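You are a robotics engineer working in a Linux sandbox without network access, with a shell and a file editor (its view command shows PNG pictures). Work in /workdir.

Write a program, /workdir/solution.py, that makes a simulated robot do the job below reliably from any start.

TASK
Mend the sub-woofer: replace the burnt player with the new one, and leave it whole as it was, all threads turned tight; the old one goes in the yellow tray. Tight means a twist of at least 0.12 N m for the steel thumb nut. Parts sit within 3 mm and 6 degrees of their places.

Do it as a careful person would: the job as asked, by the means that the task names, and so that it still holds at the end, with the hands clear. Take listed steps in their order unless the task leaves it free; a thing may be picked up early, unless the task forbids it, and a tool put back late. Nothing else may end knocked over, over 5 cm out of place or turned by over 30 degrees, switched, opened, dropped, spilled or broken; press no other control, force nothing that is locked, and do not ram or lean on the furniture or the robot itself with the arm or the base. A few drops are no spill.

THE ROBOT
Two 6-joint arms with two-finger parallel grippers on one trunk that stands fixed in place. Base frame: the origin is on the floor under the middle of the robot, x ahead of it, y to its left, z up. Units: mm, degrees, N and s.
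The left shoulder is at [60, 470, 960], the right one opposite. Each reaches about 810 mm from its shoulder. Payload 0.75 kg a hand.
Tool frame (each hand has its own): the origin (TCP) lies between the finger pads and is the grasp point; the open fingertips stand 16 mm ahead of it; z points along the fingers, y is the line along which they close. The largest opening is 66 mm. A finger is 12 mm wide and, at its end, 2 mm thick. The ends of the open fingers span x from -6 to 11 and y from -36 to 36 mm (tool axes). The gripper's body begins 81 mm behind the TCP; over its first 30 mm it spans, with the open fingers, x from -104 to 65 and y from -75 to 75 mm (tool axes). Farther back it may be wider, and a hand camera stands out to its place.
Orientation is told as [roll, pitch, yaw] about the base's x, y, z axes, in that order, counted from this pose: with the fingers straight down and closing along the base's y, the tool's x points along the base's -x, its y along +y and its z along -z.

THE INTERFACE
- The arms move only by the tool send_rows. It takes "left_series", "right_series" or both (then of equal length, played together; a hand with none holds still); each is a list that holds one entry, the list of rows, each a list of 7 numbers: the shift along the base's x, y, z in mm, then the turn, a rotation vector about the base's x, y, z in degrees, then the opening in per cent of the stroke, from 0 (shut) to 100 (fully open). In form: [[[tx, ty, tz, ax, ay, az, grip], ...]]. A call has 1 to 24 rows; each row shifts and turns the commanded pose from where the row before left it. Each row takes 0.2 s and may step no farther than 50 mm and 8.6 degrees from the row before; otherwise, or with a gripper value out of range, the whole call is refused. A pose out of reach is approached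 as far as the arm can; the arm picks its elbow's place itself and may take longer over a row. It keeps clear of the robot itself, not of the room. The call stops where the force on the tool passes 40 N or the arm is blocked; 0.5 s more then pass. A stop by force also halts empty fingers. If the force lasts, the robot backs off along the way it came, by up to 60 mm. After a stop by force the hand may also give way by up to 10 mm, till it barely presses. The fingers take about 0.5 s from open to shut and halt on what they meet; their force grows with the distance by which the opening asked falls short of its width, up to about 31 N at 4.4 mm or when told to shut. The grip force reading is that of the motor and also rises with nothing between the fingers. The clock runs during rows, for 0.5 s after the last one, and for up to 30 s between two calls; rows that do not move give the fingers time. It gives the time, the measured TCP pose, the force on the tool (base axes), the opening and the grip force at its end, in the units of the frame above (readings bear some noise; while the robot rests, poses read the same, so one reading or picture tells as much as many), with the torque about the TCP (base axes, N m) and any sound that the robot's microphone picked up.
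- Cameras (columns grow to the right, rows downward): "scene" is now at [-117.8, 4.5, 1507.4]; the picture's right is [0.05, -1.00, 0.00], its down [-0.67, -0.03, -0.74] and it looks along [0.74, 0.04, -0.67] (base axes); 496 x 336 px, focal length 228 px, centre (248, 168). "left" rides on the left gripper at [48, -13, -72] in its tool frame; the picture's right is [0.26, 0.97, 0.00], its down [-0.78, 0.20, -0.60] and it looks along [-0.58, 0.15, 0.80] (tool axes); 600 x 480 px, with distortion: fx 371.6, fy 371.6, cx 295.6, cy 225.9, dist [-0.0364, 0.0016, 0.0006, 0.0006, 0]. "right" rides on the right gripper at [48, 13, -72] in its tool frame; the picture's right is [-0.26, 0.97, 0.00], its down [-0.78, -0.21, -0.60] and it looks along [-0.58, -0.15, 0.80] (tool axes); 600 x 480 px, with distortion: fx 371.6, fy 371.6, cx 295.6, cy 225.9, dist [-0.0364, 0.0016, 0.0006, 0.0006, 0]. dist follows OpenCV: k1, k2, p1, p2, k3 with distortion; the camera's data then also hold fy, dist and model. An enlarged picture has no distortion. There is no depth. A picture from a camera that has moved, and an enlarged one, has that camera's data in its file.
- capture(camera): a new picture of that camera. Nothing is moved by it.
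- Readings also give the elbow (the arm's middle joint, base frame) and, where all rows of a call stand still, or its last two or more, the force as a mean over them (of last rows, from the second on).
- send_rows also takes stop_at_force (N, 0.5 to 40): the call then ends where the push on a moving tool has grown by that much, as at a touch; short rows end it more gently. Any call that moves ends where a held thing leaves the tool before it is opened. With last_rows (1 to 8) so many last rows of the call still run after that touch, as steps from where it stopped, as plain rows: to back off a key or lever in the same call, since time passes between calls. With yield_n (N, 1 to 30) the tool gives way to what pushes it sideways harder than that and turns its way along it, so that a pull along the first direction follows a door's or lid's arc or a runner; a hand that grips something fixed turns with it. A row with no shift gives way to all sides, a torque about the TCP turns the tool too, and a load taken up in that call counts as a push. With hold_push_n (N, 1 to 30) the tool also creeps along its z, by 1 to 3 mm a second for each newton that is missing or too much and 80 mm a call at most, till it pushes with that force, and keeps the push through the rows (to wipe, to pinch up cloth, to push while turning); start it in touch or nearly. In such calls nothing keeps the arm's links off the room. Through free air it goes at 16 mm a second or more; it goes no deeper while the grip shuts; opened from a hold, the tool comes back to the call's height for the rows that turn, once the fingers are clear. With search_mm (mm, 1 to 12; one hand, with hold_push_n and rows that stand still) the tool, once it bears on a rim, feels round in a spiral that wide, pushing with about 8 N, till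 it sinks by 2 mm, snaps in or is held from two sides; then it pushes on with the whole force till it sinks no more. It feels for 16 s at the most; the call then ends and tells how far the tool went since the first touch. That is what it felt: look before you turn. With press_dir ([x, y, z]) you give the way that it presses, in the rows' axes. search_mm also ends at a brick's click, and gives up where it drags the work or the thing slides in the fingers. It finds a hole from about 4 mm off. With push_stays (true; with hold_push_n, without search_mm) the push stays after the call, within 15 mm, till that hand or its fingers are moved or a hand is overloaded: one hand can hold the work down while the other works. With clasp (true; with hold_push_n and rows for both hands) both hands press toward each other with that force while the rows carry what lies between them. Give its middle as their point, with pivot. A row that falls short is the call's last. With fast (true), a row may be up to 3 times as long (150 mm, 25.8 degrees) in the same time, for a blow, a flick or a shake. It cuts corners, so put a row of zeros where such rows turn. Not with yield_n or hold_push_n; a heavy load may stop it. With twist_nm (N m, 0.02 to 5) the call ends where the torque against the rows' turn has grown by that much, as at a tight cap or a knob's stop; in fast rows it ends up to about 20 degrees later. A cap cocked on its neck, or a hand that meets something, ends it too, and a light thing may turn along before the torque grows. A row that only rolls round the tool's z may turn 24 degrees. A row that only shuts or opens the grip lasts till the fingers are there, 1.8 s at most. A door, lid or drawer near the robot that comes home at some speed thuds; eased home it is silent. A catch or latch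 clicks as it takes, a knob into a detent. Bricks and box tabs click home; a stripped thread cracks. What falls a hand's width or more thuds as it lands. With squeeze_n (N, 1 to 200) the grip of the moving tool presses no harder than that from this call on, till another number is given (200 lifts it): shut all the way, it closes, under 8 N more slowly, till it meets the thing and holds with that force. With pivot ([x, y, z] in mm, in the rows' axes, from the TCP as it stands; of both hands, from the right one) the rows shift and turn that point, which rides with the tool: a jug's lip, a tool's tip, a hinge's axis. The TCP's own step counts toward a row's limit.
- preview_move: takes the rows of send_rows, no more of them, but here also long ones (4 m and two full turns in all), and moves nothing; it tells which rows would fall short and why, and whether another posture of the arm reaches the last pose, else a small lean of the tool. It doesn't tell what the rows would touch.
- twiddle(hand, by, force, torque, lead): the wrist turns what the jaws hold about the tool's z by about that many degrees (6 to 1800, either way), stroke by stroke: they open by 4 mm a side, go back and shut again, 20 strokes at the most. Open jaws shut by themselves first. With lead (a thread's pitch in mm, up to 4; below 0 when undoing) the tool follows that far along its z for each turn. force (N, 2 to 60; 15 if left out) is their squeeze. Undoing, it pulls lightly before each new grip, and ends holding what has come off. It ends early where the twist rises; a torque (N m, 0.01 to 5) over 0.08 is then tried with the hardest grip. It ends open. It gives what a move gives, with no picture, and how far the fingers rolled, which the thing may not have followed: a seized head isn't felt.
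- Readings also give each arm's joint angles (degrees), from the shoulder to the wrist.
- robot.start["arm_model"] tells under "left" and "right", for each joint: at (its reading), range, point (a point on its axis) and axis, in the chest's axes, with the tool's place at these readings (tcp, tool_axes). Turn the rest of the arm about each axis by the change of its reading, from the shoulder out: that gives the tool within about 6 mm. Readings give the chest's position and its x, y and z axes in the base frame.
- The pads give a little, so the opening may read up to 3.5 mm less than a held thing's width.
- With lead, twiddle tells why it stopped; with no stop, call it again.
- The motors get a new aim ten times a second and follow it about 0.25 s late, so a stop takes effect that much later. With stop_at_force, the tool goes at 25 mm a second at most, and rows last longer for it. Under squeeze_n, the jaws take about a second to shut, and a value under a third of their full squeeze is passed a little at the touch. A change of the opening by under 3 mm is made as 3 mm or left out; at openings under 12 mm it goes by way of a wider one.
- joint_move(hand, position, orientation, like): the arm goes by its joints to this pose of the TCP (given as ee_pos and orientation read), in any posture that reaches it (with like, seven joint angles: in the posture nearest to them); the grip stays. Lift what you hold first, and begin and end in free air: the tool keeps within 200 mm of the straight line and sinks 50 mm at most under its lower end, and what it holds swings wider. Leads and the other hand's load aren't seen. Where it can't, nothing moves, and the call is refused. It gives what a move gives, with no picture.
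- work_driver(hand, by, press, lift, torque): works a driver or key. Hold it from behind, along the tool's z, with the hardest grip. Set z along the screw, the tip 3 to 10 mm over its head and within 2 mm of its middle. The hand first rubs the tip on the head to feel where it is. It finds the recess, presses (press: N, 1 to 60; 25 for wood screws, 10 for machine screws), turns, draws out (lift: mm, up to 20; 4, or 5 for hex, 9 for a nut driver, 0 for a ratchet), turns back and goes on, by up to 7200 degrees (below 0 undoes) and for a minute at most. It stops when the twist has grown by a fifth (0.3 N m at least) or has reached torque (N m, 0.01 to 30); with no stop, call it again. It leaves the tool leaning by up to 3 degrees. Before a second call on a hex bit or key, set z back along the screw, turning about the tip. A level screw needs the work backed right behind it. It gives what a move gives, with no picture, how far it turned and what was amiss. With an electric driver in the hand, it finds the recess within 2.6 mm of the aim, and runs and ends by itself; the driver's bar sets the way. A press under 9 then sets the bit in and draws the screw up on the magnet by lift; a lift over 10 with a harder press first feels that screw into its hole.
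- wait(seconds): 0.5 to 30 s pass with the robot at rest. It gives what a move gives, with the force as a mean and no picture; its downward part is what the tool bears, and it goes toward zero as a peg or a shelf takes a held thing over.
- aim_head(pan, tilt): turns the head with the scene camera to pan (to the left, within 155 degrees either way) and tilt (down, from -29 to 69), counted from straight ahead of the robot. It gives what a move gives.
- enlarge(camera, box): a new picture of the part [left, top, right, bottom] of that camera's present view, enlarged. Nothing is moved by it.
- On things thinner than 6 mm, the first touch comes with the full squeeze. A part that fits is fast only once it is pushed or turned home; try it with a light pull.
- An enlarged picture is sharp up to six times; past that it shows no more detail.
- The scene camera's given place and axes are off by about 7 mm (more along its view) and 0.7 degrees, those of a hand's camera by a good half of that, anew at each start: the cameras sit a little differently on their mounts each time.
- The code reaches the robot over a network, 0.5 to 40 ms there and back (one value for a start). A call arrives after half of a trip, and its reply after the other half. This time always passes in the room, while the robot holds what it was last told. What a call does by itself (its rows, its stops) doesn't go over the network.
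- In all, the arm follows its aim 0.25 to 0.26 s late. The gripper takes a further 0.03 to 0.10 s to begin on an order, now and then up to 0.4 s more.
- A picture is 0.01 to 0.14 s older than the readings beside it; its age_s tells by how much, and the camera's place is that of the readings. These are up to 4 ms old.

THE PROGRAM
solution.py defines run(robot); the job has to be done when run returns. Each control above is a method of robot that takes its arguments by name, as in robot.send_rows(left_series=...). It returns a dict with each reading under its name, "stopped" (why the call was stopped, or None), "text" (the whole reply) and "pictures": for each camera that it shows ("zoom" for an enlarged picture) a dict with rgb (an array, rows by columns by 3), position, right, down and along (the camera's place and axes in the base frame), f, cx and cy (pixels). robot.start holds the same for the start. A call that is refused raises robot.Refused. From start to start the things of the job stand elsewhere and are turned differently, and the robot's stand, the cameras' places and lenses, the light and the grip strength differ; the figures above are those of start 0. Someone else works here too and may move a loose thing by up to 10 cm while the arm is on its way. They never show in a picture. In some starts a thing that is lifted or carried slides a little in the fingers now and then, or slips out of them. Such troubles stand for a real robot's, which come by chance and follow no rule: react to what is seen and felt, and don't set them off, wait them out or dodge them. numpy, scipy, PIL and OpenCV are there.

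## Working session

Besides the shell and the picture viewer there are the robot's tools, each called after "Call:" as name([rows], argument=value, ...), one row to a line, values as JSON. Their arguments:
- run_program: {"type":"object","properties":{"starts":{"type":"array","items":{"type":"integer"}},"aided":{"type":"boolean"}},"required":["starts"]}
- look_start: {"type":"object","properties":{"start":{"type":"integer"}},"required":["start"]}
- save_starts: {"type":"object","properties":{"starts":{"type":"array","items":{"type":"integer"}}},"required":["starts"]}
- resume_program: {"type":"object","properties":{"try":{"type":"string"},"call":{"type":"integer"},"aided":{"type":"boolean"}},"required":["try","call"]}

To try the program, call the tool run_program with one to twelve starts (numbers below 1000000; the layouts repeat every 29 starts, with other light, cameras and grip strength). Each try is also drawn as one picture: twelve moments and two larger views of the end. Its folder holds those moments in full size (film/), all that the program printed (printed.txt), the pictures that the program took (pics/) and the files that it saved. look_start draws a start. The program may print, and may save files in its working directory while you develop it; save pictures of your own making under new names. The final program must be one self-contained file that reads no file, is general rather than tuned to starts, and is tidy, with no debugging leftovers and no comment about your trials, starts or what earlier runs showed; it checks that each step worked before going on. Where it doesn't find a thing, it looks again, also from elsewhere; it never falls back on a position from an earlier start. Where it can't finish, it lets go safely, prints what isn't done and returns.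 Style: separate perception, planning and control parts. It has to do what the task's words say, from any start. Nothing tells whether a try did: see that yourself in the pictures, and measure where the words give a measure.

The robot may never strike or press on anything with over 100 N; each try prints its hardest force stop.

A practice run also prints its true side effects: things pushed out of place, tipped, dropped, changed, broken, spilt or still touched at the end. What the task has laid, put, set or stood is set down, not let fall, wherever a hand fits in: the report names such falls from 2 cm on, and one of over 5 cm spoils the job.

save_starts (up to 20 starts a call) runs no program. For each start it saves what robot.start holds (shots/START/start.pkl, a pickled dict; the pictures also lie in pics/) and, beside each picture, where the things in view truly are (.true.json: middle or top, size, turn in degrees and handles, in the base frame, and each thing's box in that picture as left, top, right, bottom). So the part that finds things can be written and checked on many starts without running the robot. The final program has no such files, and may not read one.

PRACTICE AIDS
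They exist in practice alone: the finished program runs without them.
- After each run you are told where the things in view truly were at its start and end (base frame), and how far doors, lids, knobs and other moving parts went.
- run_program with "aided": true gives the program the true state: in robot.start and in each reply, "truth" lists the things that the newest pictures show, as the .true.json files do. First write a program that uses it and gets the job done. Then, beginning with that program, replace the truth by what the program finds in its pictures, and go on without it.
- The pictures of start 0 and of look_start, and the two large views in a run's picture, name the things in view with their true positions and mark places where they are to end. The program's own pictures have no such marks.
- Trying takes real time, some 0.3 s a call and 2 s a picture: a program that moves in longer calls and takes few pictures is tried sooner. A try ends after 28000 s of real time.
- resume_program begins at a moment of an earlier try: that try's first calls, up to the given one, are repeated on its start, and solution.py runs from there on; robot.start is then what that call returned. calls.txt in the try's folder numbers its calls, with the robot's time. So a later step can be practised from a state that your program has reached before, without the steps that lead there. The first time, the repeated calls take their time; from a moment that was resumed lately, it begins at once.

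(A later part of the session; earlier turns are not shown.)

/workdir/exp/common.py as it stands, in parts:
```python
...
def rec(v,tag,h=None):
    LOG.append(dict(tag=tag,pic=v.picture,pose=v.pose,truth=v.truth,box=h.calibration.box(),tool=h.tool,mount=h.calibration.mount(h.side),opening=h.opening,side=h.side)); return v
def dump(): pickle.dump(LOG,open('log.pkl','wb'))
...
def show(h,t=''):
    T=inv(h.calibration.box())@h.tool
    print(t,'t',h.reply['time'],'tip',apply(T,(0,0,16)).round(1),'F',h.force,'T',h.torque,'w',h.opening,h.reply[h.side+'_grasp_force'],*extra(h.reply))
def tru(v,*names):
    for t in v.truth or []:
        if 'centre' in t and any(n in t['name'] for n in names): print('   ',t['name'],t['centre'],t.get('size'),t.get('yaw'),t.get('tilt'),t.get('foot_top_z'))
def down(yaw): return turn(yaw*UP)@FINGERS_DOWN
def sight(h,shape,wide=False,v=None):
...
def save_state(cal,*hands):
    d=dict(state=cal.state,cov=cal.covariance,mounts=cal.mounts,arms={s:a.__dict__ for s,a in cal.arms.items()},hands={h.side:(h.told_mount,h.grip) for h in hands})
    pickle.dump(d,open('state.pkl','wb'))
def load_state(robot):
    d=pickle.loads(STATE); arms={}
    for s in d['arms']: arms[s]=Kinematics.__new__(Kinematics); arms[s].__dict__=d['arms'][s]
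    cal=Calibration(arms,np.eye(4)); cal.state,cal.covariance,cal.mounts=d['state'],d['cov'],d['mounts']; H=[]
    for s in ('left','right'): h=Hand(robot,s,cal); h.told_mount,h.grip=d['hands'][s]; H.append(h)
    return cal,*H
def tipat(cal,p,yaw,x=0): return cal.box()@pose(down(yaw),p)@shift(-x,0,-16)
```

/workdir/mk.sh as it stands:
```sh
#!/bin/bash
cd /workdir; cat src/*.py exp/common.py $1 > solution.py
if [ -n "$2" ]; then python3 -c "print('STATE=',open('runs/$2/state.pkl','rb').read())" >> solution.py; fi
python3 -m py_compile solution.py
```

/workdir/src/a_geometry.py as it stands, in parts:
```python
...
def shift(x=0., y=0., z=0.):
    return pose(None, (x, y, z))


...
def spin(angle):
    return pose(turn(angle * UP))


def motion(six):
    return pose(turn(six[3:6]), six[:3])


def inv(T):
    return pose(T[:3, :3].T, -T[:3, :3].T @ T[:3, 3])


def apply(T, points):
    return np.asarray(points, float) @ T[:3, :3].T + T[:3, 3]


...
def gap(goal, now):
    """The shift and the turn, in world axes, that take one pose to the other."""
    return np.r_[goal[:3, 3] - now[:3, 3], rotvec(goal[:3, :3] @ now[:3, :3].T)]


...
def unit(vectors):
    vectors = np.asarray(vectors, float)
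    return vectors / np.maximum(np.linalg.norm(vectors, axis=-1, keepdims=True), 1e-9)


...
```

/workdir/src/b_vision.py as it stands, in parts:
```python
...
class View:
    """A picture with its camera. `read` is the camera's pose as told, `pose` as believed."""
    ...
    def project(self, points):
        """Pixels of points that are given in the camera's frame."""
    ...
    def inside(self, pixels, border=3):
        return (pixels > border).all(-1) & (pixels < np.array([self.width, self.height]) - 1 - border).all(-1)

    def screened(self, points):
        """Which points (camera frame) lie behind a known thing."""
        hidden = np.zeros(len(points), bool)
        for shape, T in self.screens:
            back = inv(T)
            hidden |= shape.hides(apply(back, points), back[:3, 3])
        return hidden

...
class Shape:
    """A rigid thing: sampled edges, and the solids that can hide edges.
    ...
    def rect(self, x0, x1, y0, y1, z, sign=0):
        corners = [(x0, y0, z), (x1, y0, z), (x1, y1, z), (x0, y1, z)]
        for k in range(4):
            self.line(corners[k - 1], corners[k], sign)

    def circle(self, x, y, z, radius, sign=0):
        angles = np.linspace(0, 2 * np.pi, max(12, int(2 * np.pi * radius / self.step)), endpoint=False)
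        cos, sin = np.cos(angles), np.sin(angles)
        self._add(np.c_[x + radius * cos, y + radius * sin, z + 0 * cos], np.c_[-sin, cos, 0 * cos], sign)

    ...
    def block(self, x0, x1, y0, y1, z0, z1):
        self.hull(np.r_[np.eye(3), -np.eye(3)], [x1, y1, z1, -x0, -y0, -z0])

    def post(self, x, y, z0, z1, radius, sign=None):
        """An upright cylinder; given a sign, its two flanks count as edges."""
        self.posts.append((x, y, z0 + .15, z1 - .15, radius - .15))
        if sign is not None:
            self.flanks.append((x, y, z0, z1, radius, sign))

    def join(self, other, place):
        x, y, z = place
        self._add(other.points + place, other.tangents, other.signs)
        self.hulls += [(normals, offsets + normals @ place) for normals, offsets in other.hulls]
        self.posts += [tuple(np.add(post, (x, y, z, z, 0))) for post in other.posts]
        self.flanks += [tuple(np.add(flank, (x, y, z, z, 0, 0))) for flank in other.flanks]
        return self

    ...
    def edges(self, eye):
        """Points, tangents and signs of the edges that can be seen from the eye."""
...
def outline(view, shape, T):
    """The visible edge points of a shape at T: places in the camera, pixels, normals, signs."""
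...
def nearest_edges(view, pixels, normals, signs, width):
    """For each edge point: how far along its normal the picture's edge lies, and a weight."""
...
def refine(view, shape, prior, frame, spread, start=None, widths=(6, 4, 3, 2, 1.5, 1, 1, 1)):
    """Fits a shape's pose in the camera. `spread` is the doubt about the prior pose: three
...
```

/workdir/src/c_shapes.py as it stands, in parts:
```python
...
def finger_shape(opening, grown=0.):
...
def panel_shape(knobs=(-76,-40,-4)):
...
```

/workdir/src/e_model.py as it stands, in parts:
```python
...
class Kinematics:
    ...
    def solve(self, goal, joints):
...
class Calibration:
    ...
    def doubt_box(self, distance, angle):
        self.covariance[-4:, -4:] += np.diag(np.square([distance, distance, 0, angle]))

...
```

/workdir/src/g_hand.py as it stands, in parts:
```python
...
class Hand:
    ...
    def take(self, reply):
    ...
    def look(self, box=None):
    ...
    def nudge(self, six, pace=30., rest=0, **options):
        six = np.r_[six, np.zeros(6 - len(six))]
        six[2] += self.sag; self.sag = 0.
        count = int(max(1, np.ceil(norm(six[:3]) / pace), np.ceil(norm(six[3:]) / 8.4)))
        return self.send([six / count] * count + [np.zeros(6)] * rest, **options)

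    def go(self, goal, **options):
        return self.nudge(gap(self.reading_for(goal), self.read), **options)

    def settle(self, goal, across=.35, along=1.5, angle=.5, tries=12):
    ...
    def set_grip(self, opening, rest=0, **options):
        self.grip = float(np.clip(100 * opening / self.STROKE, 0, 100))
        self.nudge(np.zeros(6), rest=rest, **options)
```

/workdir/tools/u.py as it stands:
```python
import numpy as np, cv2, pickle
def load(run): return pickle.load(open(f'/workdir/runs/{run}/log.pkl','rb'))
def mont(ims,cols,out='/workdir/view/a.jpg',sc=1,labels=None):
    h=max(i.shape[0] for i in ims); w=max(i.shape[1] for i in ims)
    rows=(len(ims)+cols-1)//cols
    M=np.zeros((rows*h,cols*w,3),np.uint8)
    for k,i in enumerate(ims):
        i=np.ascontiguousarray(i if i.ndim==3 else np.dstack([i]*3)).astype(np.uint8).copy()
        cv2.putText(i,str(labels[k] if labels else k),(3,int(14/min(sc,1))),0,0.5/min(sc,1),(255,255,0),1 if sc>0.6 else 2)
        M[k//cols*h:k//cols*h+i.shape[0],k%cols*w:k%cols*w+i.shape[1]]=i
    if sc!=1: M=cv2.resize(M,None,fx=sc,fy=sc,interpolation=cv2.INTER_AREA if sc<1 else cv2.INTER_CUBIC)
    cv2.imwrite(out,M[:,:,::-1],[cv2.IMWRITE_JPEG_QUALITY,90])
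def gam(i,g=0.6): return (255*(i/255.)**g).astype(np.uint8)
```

```bash
cd /workdir; head -42 runs/010_start3/printed.txt | cut -c1-170; tail -1 runs/010_start3/calls.txt; python3 -c "
import sys; sys.path.insert(0,'tools')
from u import *
L=load('010_start3')
mont([gam(L[i]['pic']['rgb'],.7) for i in (0,1,2,7,8,14)],3,sc=0.8)
"
```

```text
fingers 0.93 [ 3.57 -5.07 -6.65  0.3  -0.34  0.09]
fingers 0.88 [ 3.27 -4.97 -6.46  0.34 -0.2   0.09]
sight 0.93 752 [-4.  -6.1 -0.6 -0.6 -2.5 -0.7] 0.9
sight 0.89 676 [-0.7  1.2  0.   0.2 -0.   0. ] 0.9
sight 0.89 628 [-0.9 -1.4 -0.1  0.1  0.  -0. ] 2.4
sight 0.83 618 [-1.9 -0.3 -0.6  0.2  0.  -0.1] 2.6
sight 0.89 580 [ 0.  -1.   0.5 -0.1 -0.1 -0. ] 2.7
[-0.1  0.2 -0.   0.9  2.3 -0.5 -0.3  0.1 -0.1  0.1  0.  -0.   0.1 -0.1
  0.   0.9  0.7 -0.  -0.   0.1 -0. ] [3.862e+02 1.494e+02 7.403e+02 4.000e-01]
sight 0.77 287 [-0.6  0.3  0.4  0.1 -0.  -0. ] 1.9
   settle 0 [  1.1   0.5 -20.4   0.    0.1  -0.2]
   settle 1 [-0.7  0.3 -9.7  0.9  0.8 -0.1]
   settle 2 [ 0.2 -0.9 -0.7  0.  -0.  -0.1]
   settle 3 [-0.4 -0.  -1.1 -0.1 -0.1  0.1]
   settle 4 [-1.   0.7 -0.7  0.1  0.1 -0. ]
   settle 5 [-0.   0.1  0.4 -0.1 -0.1  0.1]
shut t 32.6 tip [-74.1  37.5 147.7] F [ 2.4 -3.1  0. ] T [-0.04  0.03  0.  ] w 17.1 31.1
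pull t 33.5 tip [-75.   38.8 149.4] F [ 2.4 -0.7 -4.6] T [-0.16 -0.11  0.  ] w 17.1 31.3 heard: pop
pull t 34.4 tip [-74.9  39.  151.7] F [ 5.4 -4.8 -7.4] T [-0.26 -0.16  0.02] w 17.1 30.7
pull t 35.3 tip [-75.4  39.3 158.1] F [ 3.  -1.7 -3.9] T [-0.19 -0.15  0.  ] w 17.1 30.9
pull t 36.2 tip [-77.2  41.5 163.5] F [ 1.1 -1.2 -5.1] T [-0.19 -0.11 -0.02] w 17.1 30.3
pull t 37.1 tip [-77.3  40.9 169.2] F [ 0.4 -0.8 -4.7] T [-0.15 -0.1  -0.01] w 17.1 30.5
pull t 38.1 tip [-77.2  40.9 175.5] F [ 1.  -1.3 -3.8] T [-0.15 -0.11  0.01] w 17.1 31.2
pull t 39.0 tip [-77.1  40.4 181. ] F [ 1.3 -0.9 -3.5] T [-0.14 -0.1   0.03] w 17.1 31.0
pull t 39.9 tip [-77.2  40.9 187.6] F [ 0.9 -1.2 -4.9] T [-0.16 -0.11 -0.02] w 17.1 31.4
pull t 40.8 tip [-77.   40.2 193.5] F [ 1.9 -1.6 -5.2] T [-0.13 -0.1   0.01] w 17.1 30.7
    black control knob [316.0, 191.0, 936.0] [18.0, 18.0, 15.0] -90.0 1 [929.0, 944.0]
    black control knob [354.0, 189.0, 890.0] [18.0, 18.0, 15.0] -90.0 0 [883.0, 898.0]
    black control knob [390.0, 189.0, 890.0] [18.0, 18.0, 15.0] -90.0 0 [883.0, 898.0]
    small sub-woofer [394.0, 151.0, 817.0] [150.0, 210.0, 154.0] -90.0 0 [740.0, 894.0]
down t 49.8 tip [-117.   188.6    2.5] F [-10.    8.9  33.2] T [-1.24  0.13 -0.13] w 17.1 30.7
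shut t 64.5 tip [-38.1  38.  146.9] F [-2.7  2.8 -0.6] T [-0.06 -0.08  0.04] w 17.1 30.7
pull t 67.3 tip [-39.8  39.6 158.4] F [ 0.7 -0.3 -4. ] T [-0.16 -0.14  0.01] w 17.1 31.0
pull t 70.0 tip [-38.6  38.5 176.4] F [ 1.5 -2.1 -4.7] T [-0.11 -0.1  -0.02] w 17.1 30.7
pull t 72.8 tip [-37.5  37.5 194. ] F [ 0.3 -0.6 -5.1] T [-0.09 -0.13 -0.02] w 17.1 30.7
    black control knob [276.0, 341.0, 747.0] [18.0, 18.0, 15.0] 179.0 0 [740.0, 755.0]
    black control knob [355.0, 189.0, 938.0] [18.0, 18.0, 15.0] -91.0 1 [930.0, 945.0]
    black control knob [389.0, 190.0, 890.0] [18.0, 18.0, 15.0] -90.0 0 [883.0, 898.0]
    small sub-woofer [393.0, 152.0, 817.0] [150.0, 210.0, 154.0] -90.0 0 [740.0, 894.0]
down t 80.9 tip [-78.  189.2   4.1] F [-6.4  5.4 21.8] T [-0.78  0.33 -0.08] w 17.1 31.0
shut t 95.1 tip [ -2.   38.1 147.6] F [0.5 1.2 3.2] T [ 0.08  0.23 -0.04] w 17.1 31.0
pull t 97.9 tip [ -2.5  38.  156.6] F [ 0.6  0.1 -5. ] T [-0.11 -0.17 -0.02] w 17.1 30.9
109 117.4 s send_rows
```

View /workdir/view/a.jpg

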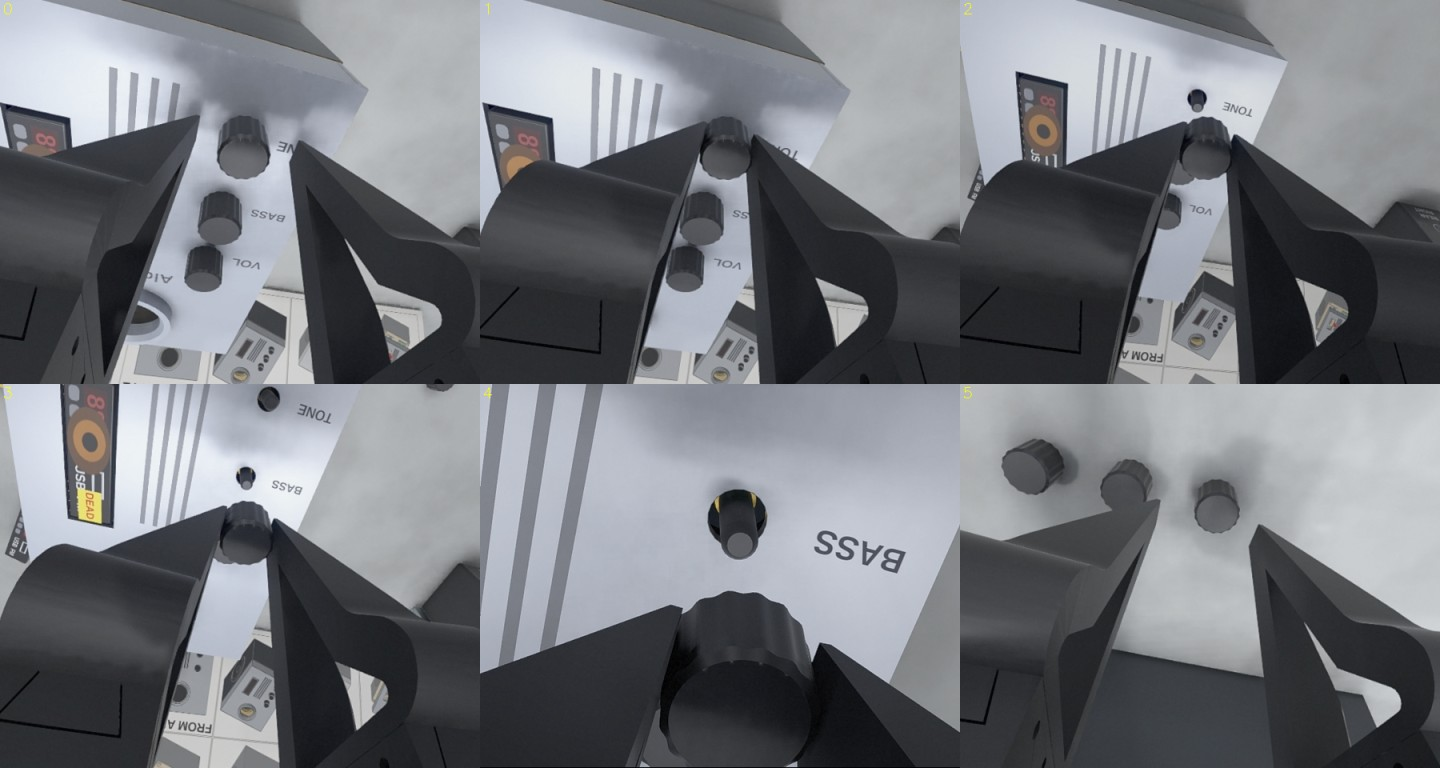

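```bash
cd /workdir
cat > exp/e6.py <<'E'
def run(robot):
    cal,L,R=load_state(robot)
    L.grip=100.; cal.doubt_box(2,1)
    L.go(tipat(cal,(62,0,200),-90,2),rest=2); sight(L,panel_shape([]),True)
    L.go(tipat(cal,(62,0,162),-90,2),pace=8,rest=2); sight(L,panel_shape([]))
    L.settle(tipat(cal,(62,0,154),-90,2),1,2)
    L.settle(tipat(cal,(62,0,144),-90,2),.6,1); rec(L.look(),'pre',L)
    L.set_grip(0,rest=2); show(L,'shut')
    for k in range(6):
        L.nudge([0,0,10],pace=5); show(L,'pull')
        if k%2: v=rec(L.look(),'held',L); tru(v,'panel')
    tru(v,'small','nut','frame','burnt')
    L.go(tipat(cal,(147,195,215),-90,2),pace=15); L.go(tipat(cal,(147,195,50),-90,2),pace=15); v=rec(L.look(),'held',L); tru(v,'panel')
    L.nudge([0,0,-25],pace=2,stop_at_force=8); show(L,'down'); L.set_grip(66); L.nudge([0,0,40],pace=8); v=rec(L.look(),'laid',L); tru(v,'panel')
    L.nudge([0,0,140])
    for p,yaw in (((0,30,260),-90),((-20,0,260),0),((-30,-30,170),-90),((-75,-38,160),0),((22,-38,160),-90),((-82,-38,160),-90),((22,-38,160),-160),((-30,-20,200),-45)):
        L.go(tipat(cal,p,yaw),rest=3); v=rec(L.look(),'deck',L); rec(L.look([170,100,420,300]),'deckz',L)
    tru(v,'small','nut','frame','burnt')
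    save_state(cal,L,R); dump()
E
./mk.sh exp/e6.py 010_start3
```

```text
(no output)
```

Call:
resume_program(try="010_start3", call=109, aided=true)

```text
start 3: the program ran to its end; ended at 186 s after 66 calls; force stops 0; side effects: none; picture: runs/011_start3/film.png
truly, at the start (base frame, mm): new player middle [504.0, 4.0, 756.0], turned -113.0 degrees; clamp frame middle [365.0, 112.0, 861.0], turned -90.0 degrees; sub-woofer face panel middle [395.0, 150.0, 870.0], turned -90.0 degrees; black control knob middle [319.0, 188.0, 890.0], turned -90.0 degrees; black control knob middle [355.0, 188.0, 890.0], turned -90.0 degrees; black control knob middle [391.0, 188.0, 890.0], turned -90.0 degrees; burnt player middle [365.0, 112.0, 866.0], turned -90.0 degrees; yellow tray top [325.0, -16.0, 744.0], turned -100.0 degrees; small sub-woofer middle [395.0, 150.0, 817.0], turned -90.0 degrees; yellow tray middle [325.0, -16.0, 751.0], turned -100.0 degrees; rear right speaker middle [475.0, 525.0, 792.0], turned -90.0 degrees; sub-woofer leaflet middle [702.0, 342.0, 873.0], turned -89.0 degrees; front right speaker middle [475.0, 620.0, 792.0], turned -90.0 degrees
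truly, at the end (base frame, mm): new player middle [504.0, 4.0, 756.0], turned -113.0 degrees; clamp frame middle [360.0, 117.0, 861.0], turned -88.0 degrees; steel thumb nut middle [306.0, 115.0, 871.0], turned -89.0 degrees; steel thumb nut middle [412.0, 118.0, 871.0], turned -89.0 degrees; sub-woofer face panel middle [471.0, 346.0, 760.0], turned -89.0 degrees; black control knob middle [276.0, 341.0, 747.0], turned 179.0 degrees; black control knob middle [314.0, 343.0, 747.0], turned 180.0 degrees; burnt player middle [359.0, 117.0, 866.0], turned -89.0 degrees; yellow tray top [325.0, -16.0, 744.0], turned -100.0 degrees; small sub-woofer middle [388.0, 155.0, 817.0], turned -89.0 degrees; yellow tray middle [325.0, -16.0, 751.0], turned -100.0 degrees; sub-woofer leaflet middle [702.0, 342.0, 873.0], turned -89.0 degrees; rear right speaker middle [475.0, 525.0, 792.0], turned -90.0 degrees
shut t 142.3 tip [ 63.1  -1.5 142.3] F [ 7.7 -7.6 -0.6] T [ 0.23 -0.43  0.  ] w 57.4 31.4
pull t 143.2 tip [ 61.5   1.8 142.8] F [  0.4   0.3 -12.5] T [-0.24 -0.51  0.11] w 57.4 31.4
pull t 144.1 tip [ 57.5   3.6 147.3] F [ -6.8   4.4 -18.2] T [-0.15 -0.56  0.02] w 57.4 30.6
    sub-woofer face panel [387.0, 156.0, 872.0] [150.0, 210.0, 40.0] -89.0 1 [850.0, 895.0]
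pull t 145.1 tip [ 61.    0.4 163.9] F [ 0.6 -1.6 -6.1] T [-0.1  -0.24  0.02] w 57.4 31.0 heard: pop
pull t 146.0 tip [6.140e+01 1.000e-01 1.728e+02] F [ 1.2 -1.8 -6.8] T [-0.12 -0.27 -0.06] w 57.4 30.7
    sub-woofer face panel [391.0, 153.0, 897.0] [150.0, 210.0, 40.0] -89.0 2 [873.0, 921.0]
pull t 146.9 tip [ 61.7  -0.2 183.6] F [ 1.3 -1.8 -5.8] T [-0.09 -0.29 -0.01] w 57.4 30.9
pull t 147.8 tip [ 61.8  -0.2 194.7] F [ 1.1 -1.2 -5.7] T [-0.11 -0.26 -0.01] w 57.4 31.4
    sub-woofer face panel [391.0, 152.0, 919.0] [150.0, 210.0, 40.0] -89.0 2 [895.0, 943.0]
    burnt player [359.0, 117.0, 866.0] [30.0, 84.0, 33.0] -89.0 0 [850.0, 883.0]
    small sub-woofer [388.0, 155.0, 817.0] [150.0, 210.0, 154.0] -89.0 0 [740.0, 894.0]
    sub-woofer face panel [475.0, 345.0, 779.0] [150.0, 210.0, 40.0] -89.0 4 [749.0, 808.0]
down t 157.4 tip [148.6 191.6  36.7] F [1.  0.  5.2] T [0.05 0.77 0.02] w 57.4 30.7
    sub-woofer face panel [471.0, 346.0, 760.0] [150.0, 210.0, 40.0] -89.0 0 [740.0, 780.0]
    clamp frame [360.0, 117.0, 861.0] [38.0, 126.0, 5.0] -88.0 0 [859.0, 864.0]
    steel thumb nut [306.0, 115.0, 871.0] [21.0, 21.0, 12.0] -89.0 0 [865.0, 877.0]
    steel thumb nut [412.0, 118.0, 871.0] [21.0, 21.0, 12.0] -89.0 0 [865.0, 877.0]
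    burnt player [359.0, 117.0, 866.0] [30.0, 84.0, 33.0] -89.0 0 [850.0, 883.0]
    small sub-woofer [388.0, 155.0, 817.0] [150.0, 210.0, 154.0] -89.0 0 [740.0, 894.0]
```

```bash
cd /workdir; D=$(ls runs | tail -1); echo $D; head -3 runs/$D/printed.txt | cut -c1-170; tail -1 runs/$D/calls.txt; python3 -c "
import sys; sys.path.insert(0,'tools')
from u import *
L=load('$D')
mont([gam(L[i]['pic']['rgb'],.8) for i in (0,3,6,8,10,15)],3,sc=0.9)
"
```

```text
011_start3
shut t 142.3 tip [ 63.1  -1.5 142.3] F [ 7.7 -7.6 -0.6] T [ 0.23 -0.43  0.  ] w 57.4 31.4
pull t 143.2 tip [ 61.5   1.8 142.8] F [  0.4   0.3 -12.5] T [-0.24 -0.51  0.11] w 57.4 31.4
pull t 144.1 tip [ 57.5   3.6 147.3] F [ -6.8   4.4 -18.2] T [-0.15 -0.56  0.02] w 57.4 30.6
175 186.4 s enlarge
```

View /workdir/view/a.jpg

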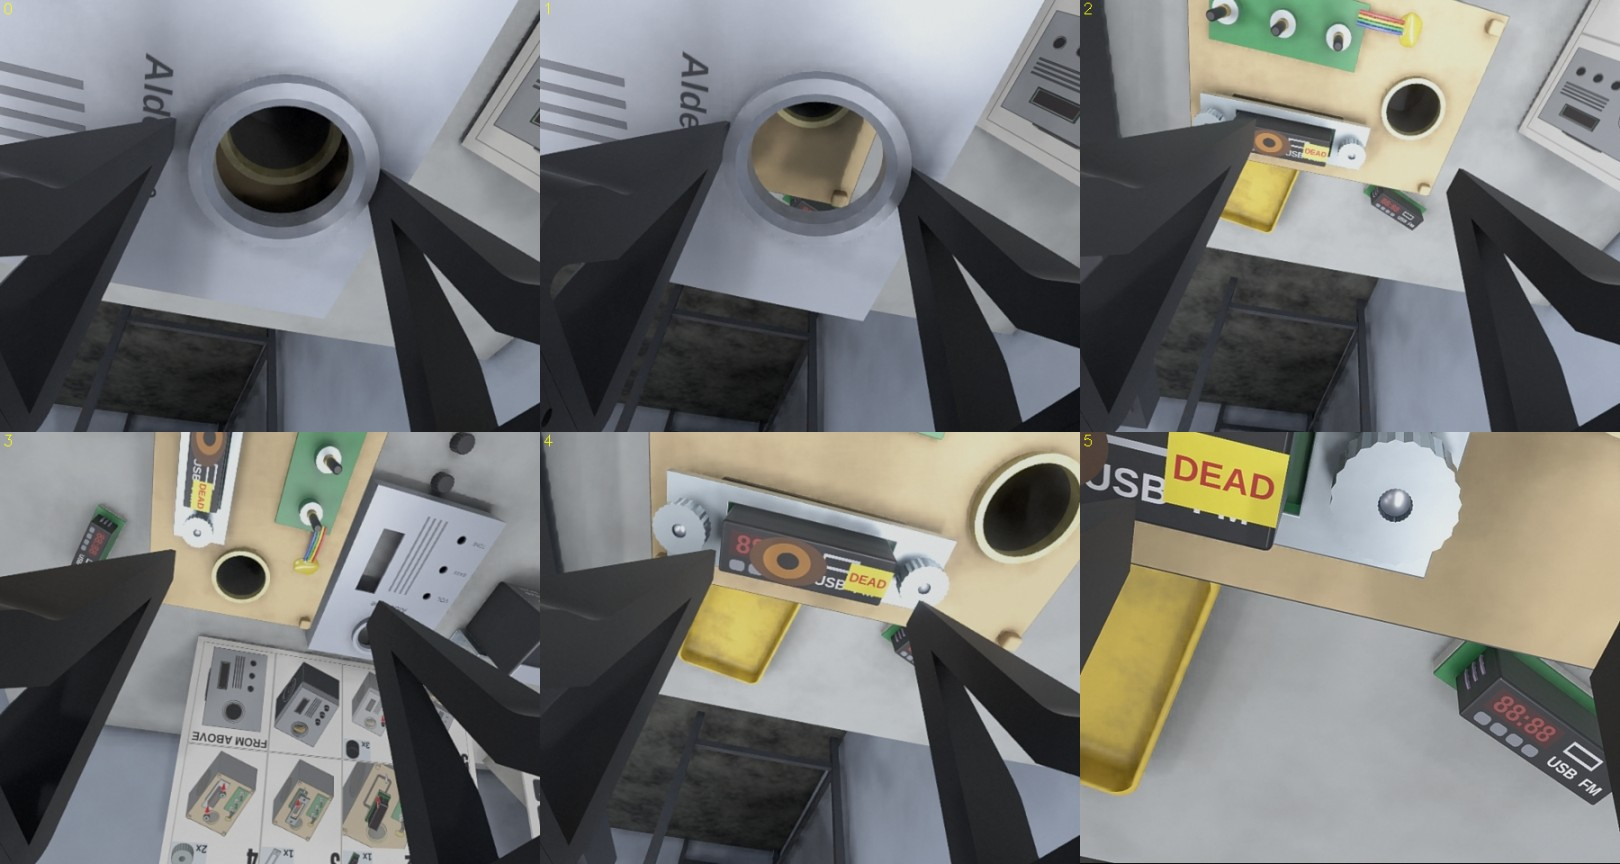

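```bash
cd /workdir
cat > tools/v.py <<'E'
import sys,glob; sys.path[:0]=['/workdir/tools']
from u import *
exec(''.join(open(f).read() for f in sorted(glob.glob('/workdir/src/*.py'))))
def mkview(l):
    v=View(l['pic']); v.pose=l['pose']
    if l.get('mount') is not None: v.screens=[(finger_shape(l['opening'],.7),inv(l['mount']))]
    return v
def draw(view,shape,T,im=None,col=(255,0,0),up=1,g=.8):
    im=cv2.resize(gam(view.rgb,g),None,fx=up,fy=up,interpolation=cv2.INTER_CUBIC) if im is None else im
    for u in outline(view,shape,T)[1]: cv2.circle(im,tuple(np.round(((u+.5)*up-.5)*16).astype(int)),10,col,-1,cv2.LINE_AA,4)
    return im
def ortho(v,T,x0,x1,y0,y1,z,S=3,g=1):
    X,Y=np.meshgrid(np.arange(x0,x1,1/S),np.arange(y1,y0,-1/S)); uv=v.project(apply(T,np.dstack([X,Y,X*0+z]))).astype(np.float32)
    o=gam(cv2.remap(v.rgb,uv[...,0],uv[...,1],cv2.INTER_CUBIC),g); st=20 if S<4 else 10
    for x in range(-200,201,st):
        if x0<x<x1: cv2.putText(o,str(x),(int((x-x0)*S)-10,o.shape[0]-3),0,.35,(255,0,255))
        for y in range(-200,201,st): cv2.circle(o,(int((x-x0)*S),int((y1-y)*S)),1,(255,0,255),-1)
    for y in range(-200,201,st): cv2.putText(o,str(y),(1,int((y1-y)*S)+4),0,.35,(255,0,255))
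    return o
def truthpose(l,name,k=0):
    t=[t for t in l['truth'] if name in t['name'] and 'centre' in t][k]; return shift(*t['centre'][:2],t['foot_top_z'][0])@spin(t['yaw']+90)
def bundle(make,par,views,Ts,widths=(4,3,2,1.5,1,1),tie=None,ps=(10,3)):
    """fits shape parameters (dict) and per-view poses"""
    keys=list(par); x=np.array([par[k] for k in keys],float)+1e-3*np.arange(len(keys)); x0=x.copy(); Ts=list(Ts); n=len(x); tie=tie or list(range(len(views)))
    def allp(x,eye):
        s=make(**dict(zip(keys,x))); h=s.hides; s.hides=lambda p,e:np.zeros(len(p),bool); return s.edges(eye),h
    for wd in widths:
        m=max(tie)+1; H=np.diag(np.r_[np.full(n,1/25),np.tile([ps[0]**-2.]*3+[ps[1]**-2.]*3,m)]); b=np.r_[(x0-x)/25,np.zeros(6*m)]; sh=[]
        for v,T,i in zip(views,Ts,tie):
            eye=inv(T)[:3,3]; (P,D,S),h=allp(x,eye); Pc=apply(T,P); uv=v.project(Pc); t=unit(v.project(apply(T,P+.1*D))-uv); nn=np.c_[t[:,1],-t[:,0]]
            ok=~h(P,eye)&v.inside(uv)&~v.screened(Pc)&(Pc[:,2]>15)
            if ok.sum()<5: sh.append(0); continue
            d,w=nearest_edges(v,uv[ok],nn[ok],S[ok],wd*(v.focal[0]/370)**.7); sh.append(w.mean()); J=np.zeros((ok.sum(),len(b)))
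            f=lambda Q:((v.project(apply(T,Q))-uv)*nn).sum(1)[ok]/1e-5
            for k in range(n): J[:,k]=f(allp(x+1e-5*np.eye(n)[k],eye)[0][0])
            for k in range(6): J[:,n+6*i+k]=f(apply(motion(1e-5*np.eye(6)[k]),P))
            H+=J.T@(J*w[:,None]); b+=J.T@(w*d)
        dx=np.linalg.solve(H,b); x+=dx[:n]; Ts=[T@motion(dx[n+6*i:n+6*i+6]) for T,i in zip(Ts,tie)]
    sd=np.sqrt(np.diag(np.linalg.inv(H))); print(' '.join('%s=%.2f(%.2f)'%a for a in zip(keys,x,sd)),np.round(sh,2))
    return make(**dict(zip(keys,x))),Ts
E
cat > /tmp/a.py <<'E'
exec(open('/workdir/tools/v.py').read())
L=load('011_start3'); s=Shape(2); s.rect(-105,105,-75,75,110); s.rect(-93,33,-57,-19,124); ims=[]
for i in (6,8,20,12):
    v=mkview(L[i]); T0=inv(v.pose)@L[i]['box']@shift(-5,3)@spin(1.3); f=refine(v,s,T0,T0,[3,3,1,.2,.2,2]); print(f.share,gap(inv(T0)@f.T,np.eye(4)).round(1))
    ims.append(ortho(v,f.T,-110,110,-80,80,110))
mont(ims,2)
E
python3 /tmp/a.py
```

```text
0.7606512024861825 [ 1.4  1.3 -1.3 -0.3  0.  -0.3]
0.8565654715861091 [ 1.9  1.4 -1.7 -0.1  0.1  0.1]
0.7926495787876525 [ 1.3  1.5 -1.2 -0.   0.1  0.1]
0.7338153898511961 [ 1.9  2.  -0.5 -0.1  0.   0.2]
```

View /workdir/view/a.jpg

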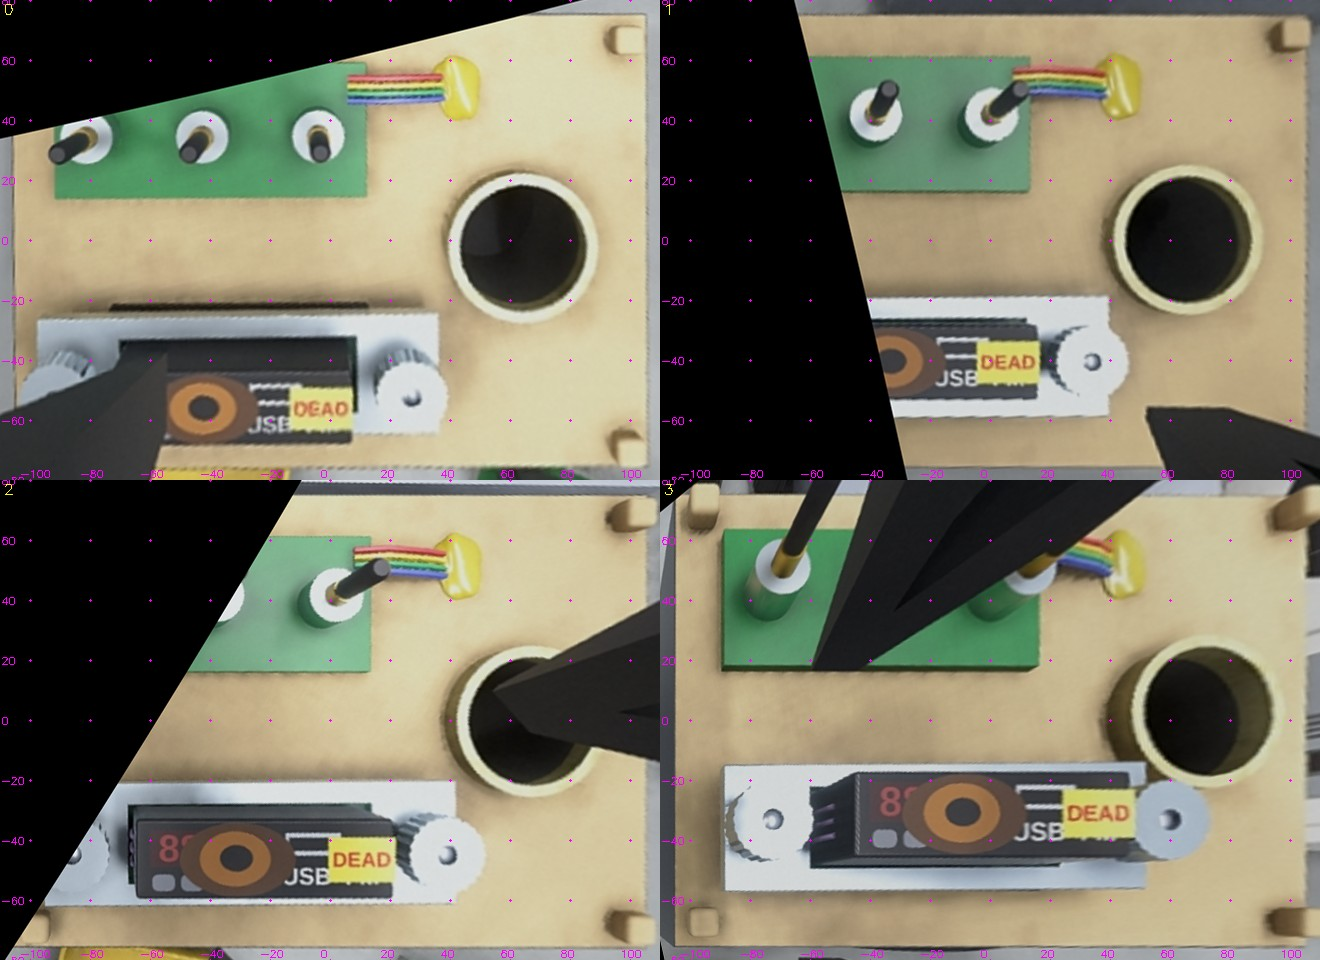

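```bash
cd /workdir; cat > /tmp/a.py <<'E'
exec(open('/workdir/tools/v.py').read())
L=load('011_start3'); s=Shape(2); s.rect(-105,105,-75,75,110); s.rect(-93,33,-57,-19,124); V=[];Ts=[]
for i in range(6,22):
    v=mkview(L[i]); V.append(v); Ts.append(inv(v.pose)@L[i]['box']@shift(-5,3)@spin(1.3)@shift(1.5,1.5,-1.2))
def make(bx0,bx1,by0,by1,bz,pr,pz,tz,to,ti,fz,nr,nz,nx,px,py,pt,sz,sr,st,cx,cy,cs,cz,wx,wy,hr):
    s=Shape(1.7); s.rect(-105,105,-75,75,110); s.rect(bx0,bx1,by0,by1,bz,-1); s.circle(62,0,tz,to); s.circle(62,0,tz,ti,-1); s.post(62,0,110,tz,to)
    for x in (-76,-40,-4): s.circle(x,38,pz,pr,1); s.post(x,38,bz,pz,pr); s.post(x,38,135,sz-1,sr,-1); s.circle(x,38,sz,st)
    s.rect(-93,33,-57,-19,fz); s.block(-93,33,-57,-19,119,fz); s.rect(-30-wx,-30+wx,-38-wy,-38+wy,fz,-1)
    for k in (-1,1): s.circle(-30+k*nx,-38,nz,nr); s.circle(-30+k*nx,-38,nz,hr,-1); s.post(-30+k*nx,-38,124,nz,nr)
    s.rect(-30-px,-30+px,-38-py,-38+py,pt); s.block(-30-px,-30+px,-38-py,-38+py,110,pt)
    for a in (-1,1):
        for b in (-1,1): s.rect(a*cx-cs,a*cx+cs,b*cy-cs,b*cy+cs,cz)
    return s
sh,Ts=bundle(make,dict(bx0=-90,bx1=12,by0=16,by1=60,bz=114,pr=8,pz=123,tz=120,to=23,ti=19.5,fz=124,nr=10.2,nz=137,nx=53,px=35,py=11,pt=143,sz=154,sr=3,st=2,cx=96,cy=66,cs=4,cz=118,wx=37,wy=12,hr=2.5),V,Ts,tie=[i//2 for i in range(16)],widths=(5,4,3,2,1.5,1,1,.7))
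mont([draw(V[i],sh,Ts[i]) for i in (4,6,13)],3,sc=.9)
E
python3 /tmp/a.py
```

```text
bx0=-90.32(0.09) bx1=12.97(0.06) by0=15.45(0.04) by1=61.13(0.07) bz=111.08(0.10) pr=8.09(0.03) pz=125.75(0.11) tz=117.28(0.05) to=20.50(0.02) ti=20.50(0.02) fz=122.73(0.04) nr=10.57(0.01) nz=136.72(0.05) nx=53.17(0.02) px=34.88(0.03) py=10.74(0.01) pt=142.50(0.05) sz=153.79(0.12) sr=2.94(0.03) st=2.05(0.05) cx=97.00(0.06) cy=66.84(0.06) cs=4.43(0.03) cz=117.06(0.09) wx=37.57(0.04) wy=12.30(0.01) hr=2.84(0.02) [0.75 0.86 0.82 0.87 0.73 0.72 0.67 0.65 0.69 0.72 0.59 0.62 0.72 0.71
 0.73 0.76]
```

View /workdir/view/a.jpg

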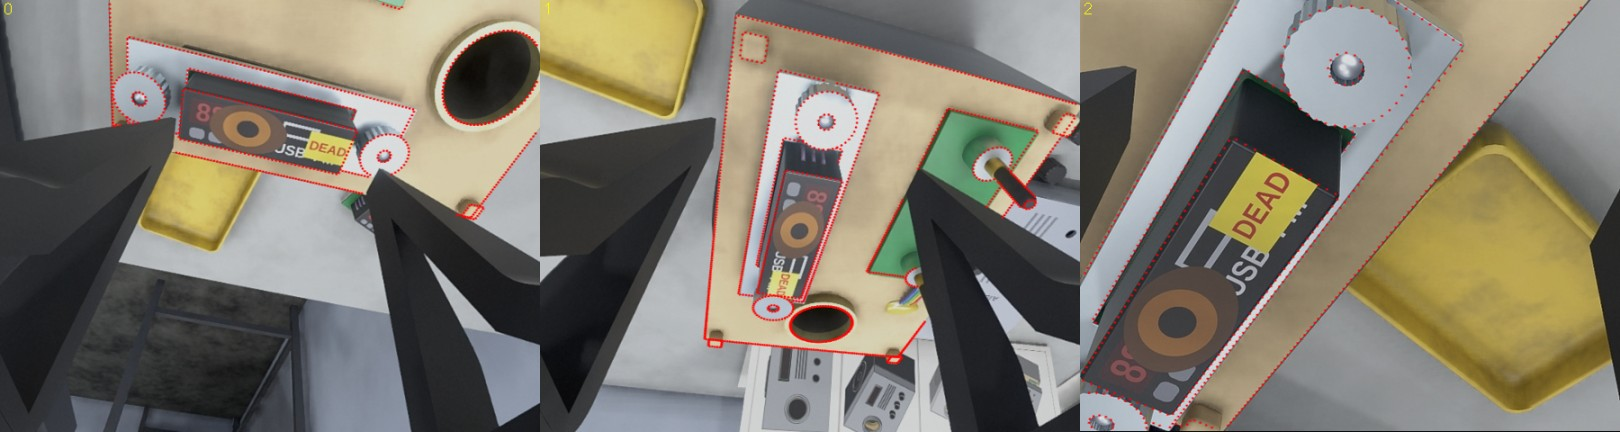

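```bash
cd /workdir
cat >> src/c_shapes.py <<'E'
def deck_shape(player=True):
    s=Shape(2.); s.rect(-105,105,-75,75,110); s.rect(-90.5,13,15.3,61,111.3,-1); s.circle(62,0,117.5,20.5,-1); s.post(62,0,110,117.5,24.5)
    for x in (-76,-40,-4): s.circle(x,38,126,8,1); s.post(x,38,111,126,8); s.post(x,38,135,153,3,-1)
    if player: s.block(-93,33,-57,-19,110,123); s.block(-95,35,-49,-27,110,143)
    return s
E
cat > exp/e7.py <<'E'
def run(robot):
    cal,L,R=load_state(robot)
    cal.doubt_box(6,2); D=deck_shape()
    sight(L,D,True)
    L.grip=50.
    L.go(tipat(cal,(-83,-38,160),0),rest=2); sight(L,D)
    L.settle(tipat(cal,(-83,-38,142),0),1,2); L.settle(tipat(cal,(-83,-38,130),0),.5,1); v=rec(L.look(),'pre',L); show(L,'pre')
    for by in (-30,-60,-180,-360,-360,-720):
        L.take(robot.twiddle(hand='left',by=by,force=40,lead=-1)); show(L,'tw'); print(L.reply['left_orientation']); v=rec(L.look(),'tw',L); tru(v,'nut','small')
    save_state(cal,L,R); dump()
E
./mk.sh exp/e7.py 011_start3
```

```text
(no output)
```

Call:
resume_program(try="011_start3", call=175, aided=true)

```text
start 3: the program ran to its end; ended at 262 s after 22 calls; force stops 0; side effects: none; picture: runs/012_start3/film.png
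truly, at the start (base frame, mm): new player middle [504.0, 4.0, 756.0], turned -113.0 degrees; clamp frame middle [365.0, 112.0, 861.0], turned -90.0 degrees; sub-woofer face panel middle [395.0, 150.0, 870.0], turned -90.0 degrees; black control knob middle [319.0, 188.0, 890.0], turned -90.0 degrees; black control knob middle [355.0, 188.0, 890.0], turned -90.0 degrees; black control knob middle [391.0, 188.0, 890.0], turned -90.0 degrees; burnt player middle [365.0, 112.0, 866.0], turned -90.0 degrees; yellow tray top [325.0, -16.0, 744.0], turned -100.0 degrees; small sub-woofer middle [395.0, 150.0, 817.0], turned -90.0 degrees; yellow tray middle [325.0, -16.0, 751.0], turned -100.0 degrees; rear right speaker middle [475.0, 525.0, 792.0], turned -90.0 degrees; sub-woofer leaflet middle [702.0, 342.0, 873.0], turned -89.0 degrees; front right speaker middle [475.0, 620.0, 792.0], turned -90.0 degrees
truly, at the end (base frame, mm): new player middle [504.0, 4.0, 756.0], turned -113.0 degrees; clamp frame middle [352.0, 122.0, 861.0], turned -91.0 degrees; steel thumb nut middle [300.0, 122.0, 871.0], turned -18.0 degrees; steel thumb nut middle [406.0, 121.0, 871.0], turned -91.0 degrees; sub-woofer face panel middle [468.0, 338.0, 760.0], turned -76.0 degrees; black control knob middle [276.0, 341.0, 747.0], turned 179.0 degrees; black control knob middle [314.0, 343.0, 747.0], turned 180.0 degrees; black control knob middle [347.0, 343.0, 747.0], turned 163.0 degrees; burnt player middle [353.0, 122.0, 866.0], turned -91.0 degrees; yellow tray top [325.0, -16.0, 744.0], turned -100.0 degrees; small sub-woofer middle [383.0, 159.0, 817.0], turned -91.0 degrees; yellow tray middle [325.0, -16.0, 751.0], turned -100.0 degrees
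es: 2
[-2.3, -0.9, 31.2]
    steel thumb nut [306.0, 116.0, 871.0] [21.0, 21.0, 12.0] -58.0 0 [865.0, 877.0]
    steel thumb nut [412.0, 118.0, 871.0] [21.0, 21.0, 12.0] -89.0 0 [865.0, 877.0]
    small sub-woofer [388.0, 156.0, 817.0] [150.0, 210.0, 154.0] -89.0 0 [740.0, 894.0]
tw t 213.7 tip [-86.  -40.1 131.2] F [ 0.1 -1.7  0.9] T [ 0.03 -0.03  0.02] w 31.6 0.0 fingers rolled: -60.0 strokes: 1
[-1.8, 1.6, 91.1]
    steel thumb nut [307.0, 115.0, 871.0] [21.0, 21.0, 12.0] 3.0 0 [865.0, 877.0]
    steel thumb nut [413.0, 118.0, 871.0] [21.0, 21.0, 12.0] -89.0 0 [865.0, 877.0]
    small sub-woofer [389.0, 155.0, 817.0] [150.0, 210.0, 154.0] -89.0 0 [740.0, 894.0]
tw t 255.6 tip [-107.9  -47.6  138.9] F [-1.6  1.6 -1.8] T [-0.1  -0.14 -0.03] w 66.1 0.0 stopped: the force on the tool changed by as much as was asked; the commanded pose is now the measured one fingers rolled: -1.0 strokes: 1
[-0.6, 1.7, 115.3]
    steel thumb nut [300.0, 122.0, 871.0] [21.0, 21.0, 12.0] -18.0 0 [865.0, 877.0]
    steel thumb nut [406.0, 121.0, 871.0] [21.0, 21.0, 12.0] -91.0 0 [865.0, 877.0]
    small sub-woofer [383.0, 159.0, 817.0] [150.0, 210.0, 154.0] -91.0 0 [740.0, 894.0]
tw t 257.9 tip [-107.3  -46.4  139.1] F [ 1.  -0.9 -1.8] T [-0.15 -0.08  0.03] w 0.0 23.7 fingers rolled: 0.0 strokes: 0 stopped: the jaws are shut, and hold nothing
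[-0.6, 1.6, 115.3]
    steel thumb nut [300.0, 122.0, 871.0] [21.0, 21.0, 12.0] -18.0 0 [865.0, 877.0]
    steel thumb nut [406.0, 121.0, 871.0] [21.0, 21.0, 12.0] -91.0 0 [865.0, 877.0]
    small sub-woofer [383.0, 159.0, 817.0] [150.0, 210.0, 154.0] -91.0 0 [740.0, 894.0]
tw t 259.9 tip [-107.3  -46.4  139.1] F [ 0.5 -0.5 -1.4] T [-0.1  -0.02  0.05] w 0.0 23.4 fingers rolled: 0.0 strokes: 0 stopped: the jaws are shut, and hold nothing
[-0.6, 1.5, 115.3]
    steel thumb nut [300.0, 122.0, 871.0] [21.0, 21.0, 12.0] -18.0 0 [865.0, 877.0]
    steel thumb nut [406.0, 121.0, 871.0] [21.0, 21.0, 12.0] -91.0 0 [865.0, 877.0]
    small sub-woofer [383.0, 159.0, 817.0] [150.0, 210.0, 154.0] -91.0 0 [740.0, 894.0]
tw t 261.9 tip [-107.3  -46.3  139.2] F [ 0.1 -1.1 -0.8] T [-0.11 -0.02 -0.01] w 0.0 23.4 fingers rolled: 0.0 strokes: 0 stopped: the jaws are shut, and hold nothing
[-0.6, 1.5, 115.3]
    steel thumb nut [300.0, 122.0, 871.0] [21.0, 21.0, 12.0] -18.0 0 [865.0, 877.0]
    steel thumb nut [406.0, 121.0, 871.0] [21.0, 21.0, 12.0] -91.0 0 [865.0, 877.0]
    small sub-woofer [383.0, 159.0, 817.0] [150.0, 210.0, 154.0] -91.0 0 [740.0, 894.0]
```

```bash
cd /workdir; D=$(ls runs | tail -1); echo $D; head -16 runs/$D/printed.txt | cut -c1-370; tail -1 runs/$D/calls.txt
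```

```text
012_start3
pre t 196.0 tip [-82.7 -38.1 131. ] F [ 0.7 -0.3  2.5] T [0.13 0.14 0.02] w 32.8 0.1
tw t 208.0 tip [-82.9 -38.5 131.1] F [-0.8 -0.1  1.4] T [ 0.03 -0.01 -0.03] w 31.9 0.1 fingers rolled: -30.0 strokes: 2
[-2.3, -0.9, 31.2]
    steel thumb nut [306.0, 116.0, 871.0] [21.0, 21.0, 12.0] -58.0 0 [865.0, 877.0]
    steel thumb nut [412.0, 118.0, 871.0] [21.0, 21.0, 12.0] -89.0 0 [865.0, 877.0]
    small sub-woofer [388.0, 156.0, 817.0] [150.0, 210.0, 154.0] -89.0 0 [740.0, 894.0]
tw t 213.7 tip [-86.  -40.1 131.2] F [ 0.1 -1.7  0.9] T [ 0.03 -0.03  0.02] w 31.6 0.0 fingers rolled: -60.0 strokes: 1
[-1.8, 1.6, 91.1]
    steel thumb nut [307.0, 115.0, 871.0] [21.0, 21.0, 12.0] 3.0 0 [865.0, 877.0]
    steel thumb nut [413.0, 118.0, 871.0] [21.0, 21.0, 12.0] -89.0 0 [865.0, 877.0]
    small sub-woofer [389.0, 155.0, 817.0] [150.0, 210.0, 154.0] -89.0 0 [740.0, 894.0]
tw t 255.6 tip [-107.9  -47.6  138.9] F [-1.6  1.6 -1.8] T [-0.1  -0.14 -0.03] w 66.1 0.0 stopped: the force on the tool changed by as much as was asked; the commanded pose is now the measured one fingers rolled: -1.0 strokes: 1
[-0.6, 1.7, 115.3]
    steel thumb nut [300.0, 122.0, 871.0] [21.0, 21.0, 12.0] -18.0 0 [865.0, 877.0]
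    steel thumb nut [406.0, 121.0, 871.0] [21.0, 21.0, 12.0] -91.0 0 [865.0, 877.0]
    small sub-woofer [383.0, 159.0, 817.0] [150.0, 210.0, 154.0] -91.0 0 [740.0, 894.0]
197 261.9 s capture
```

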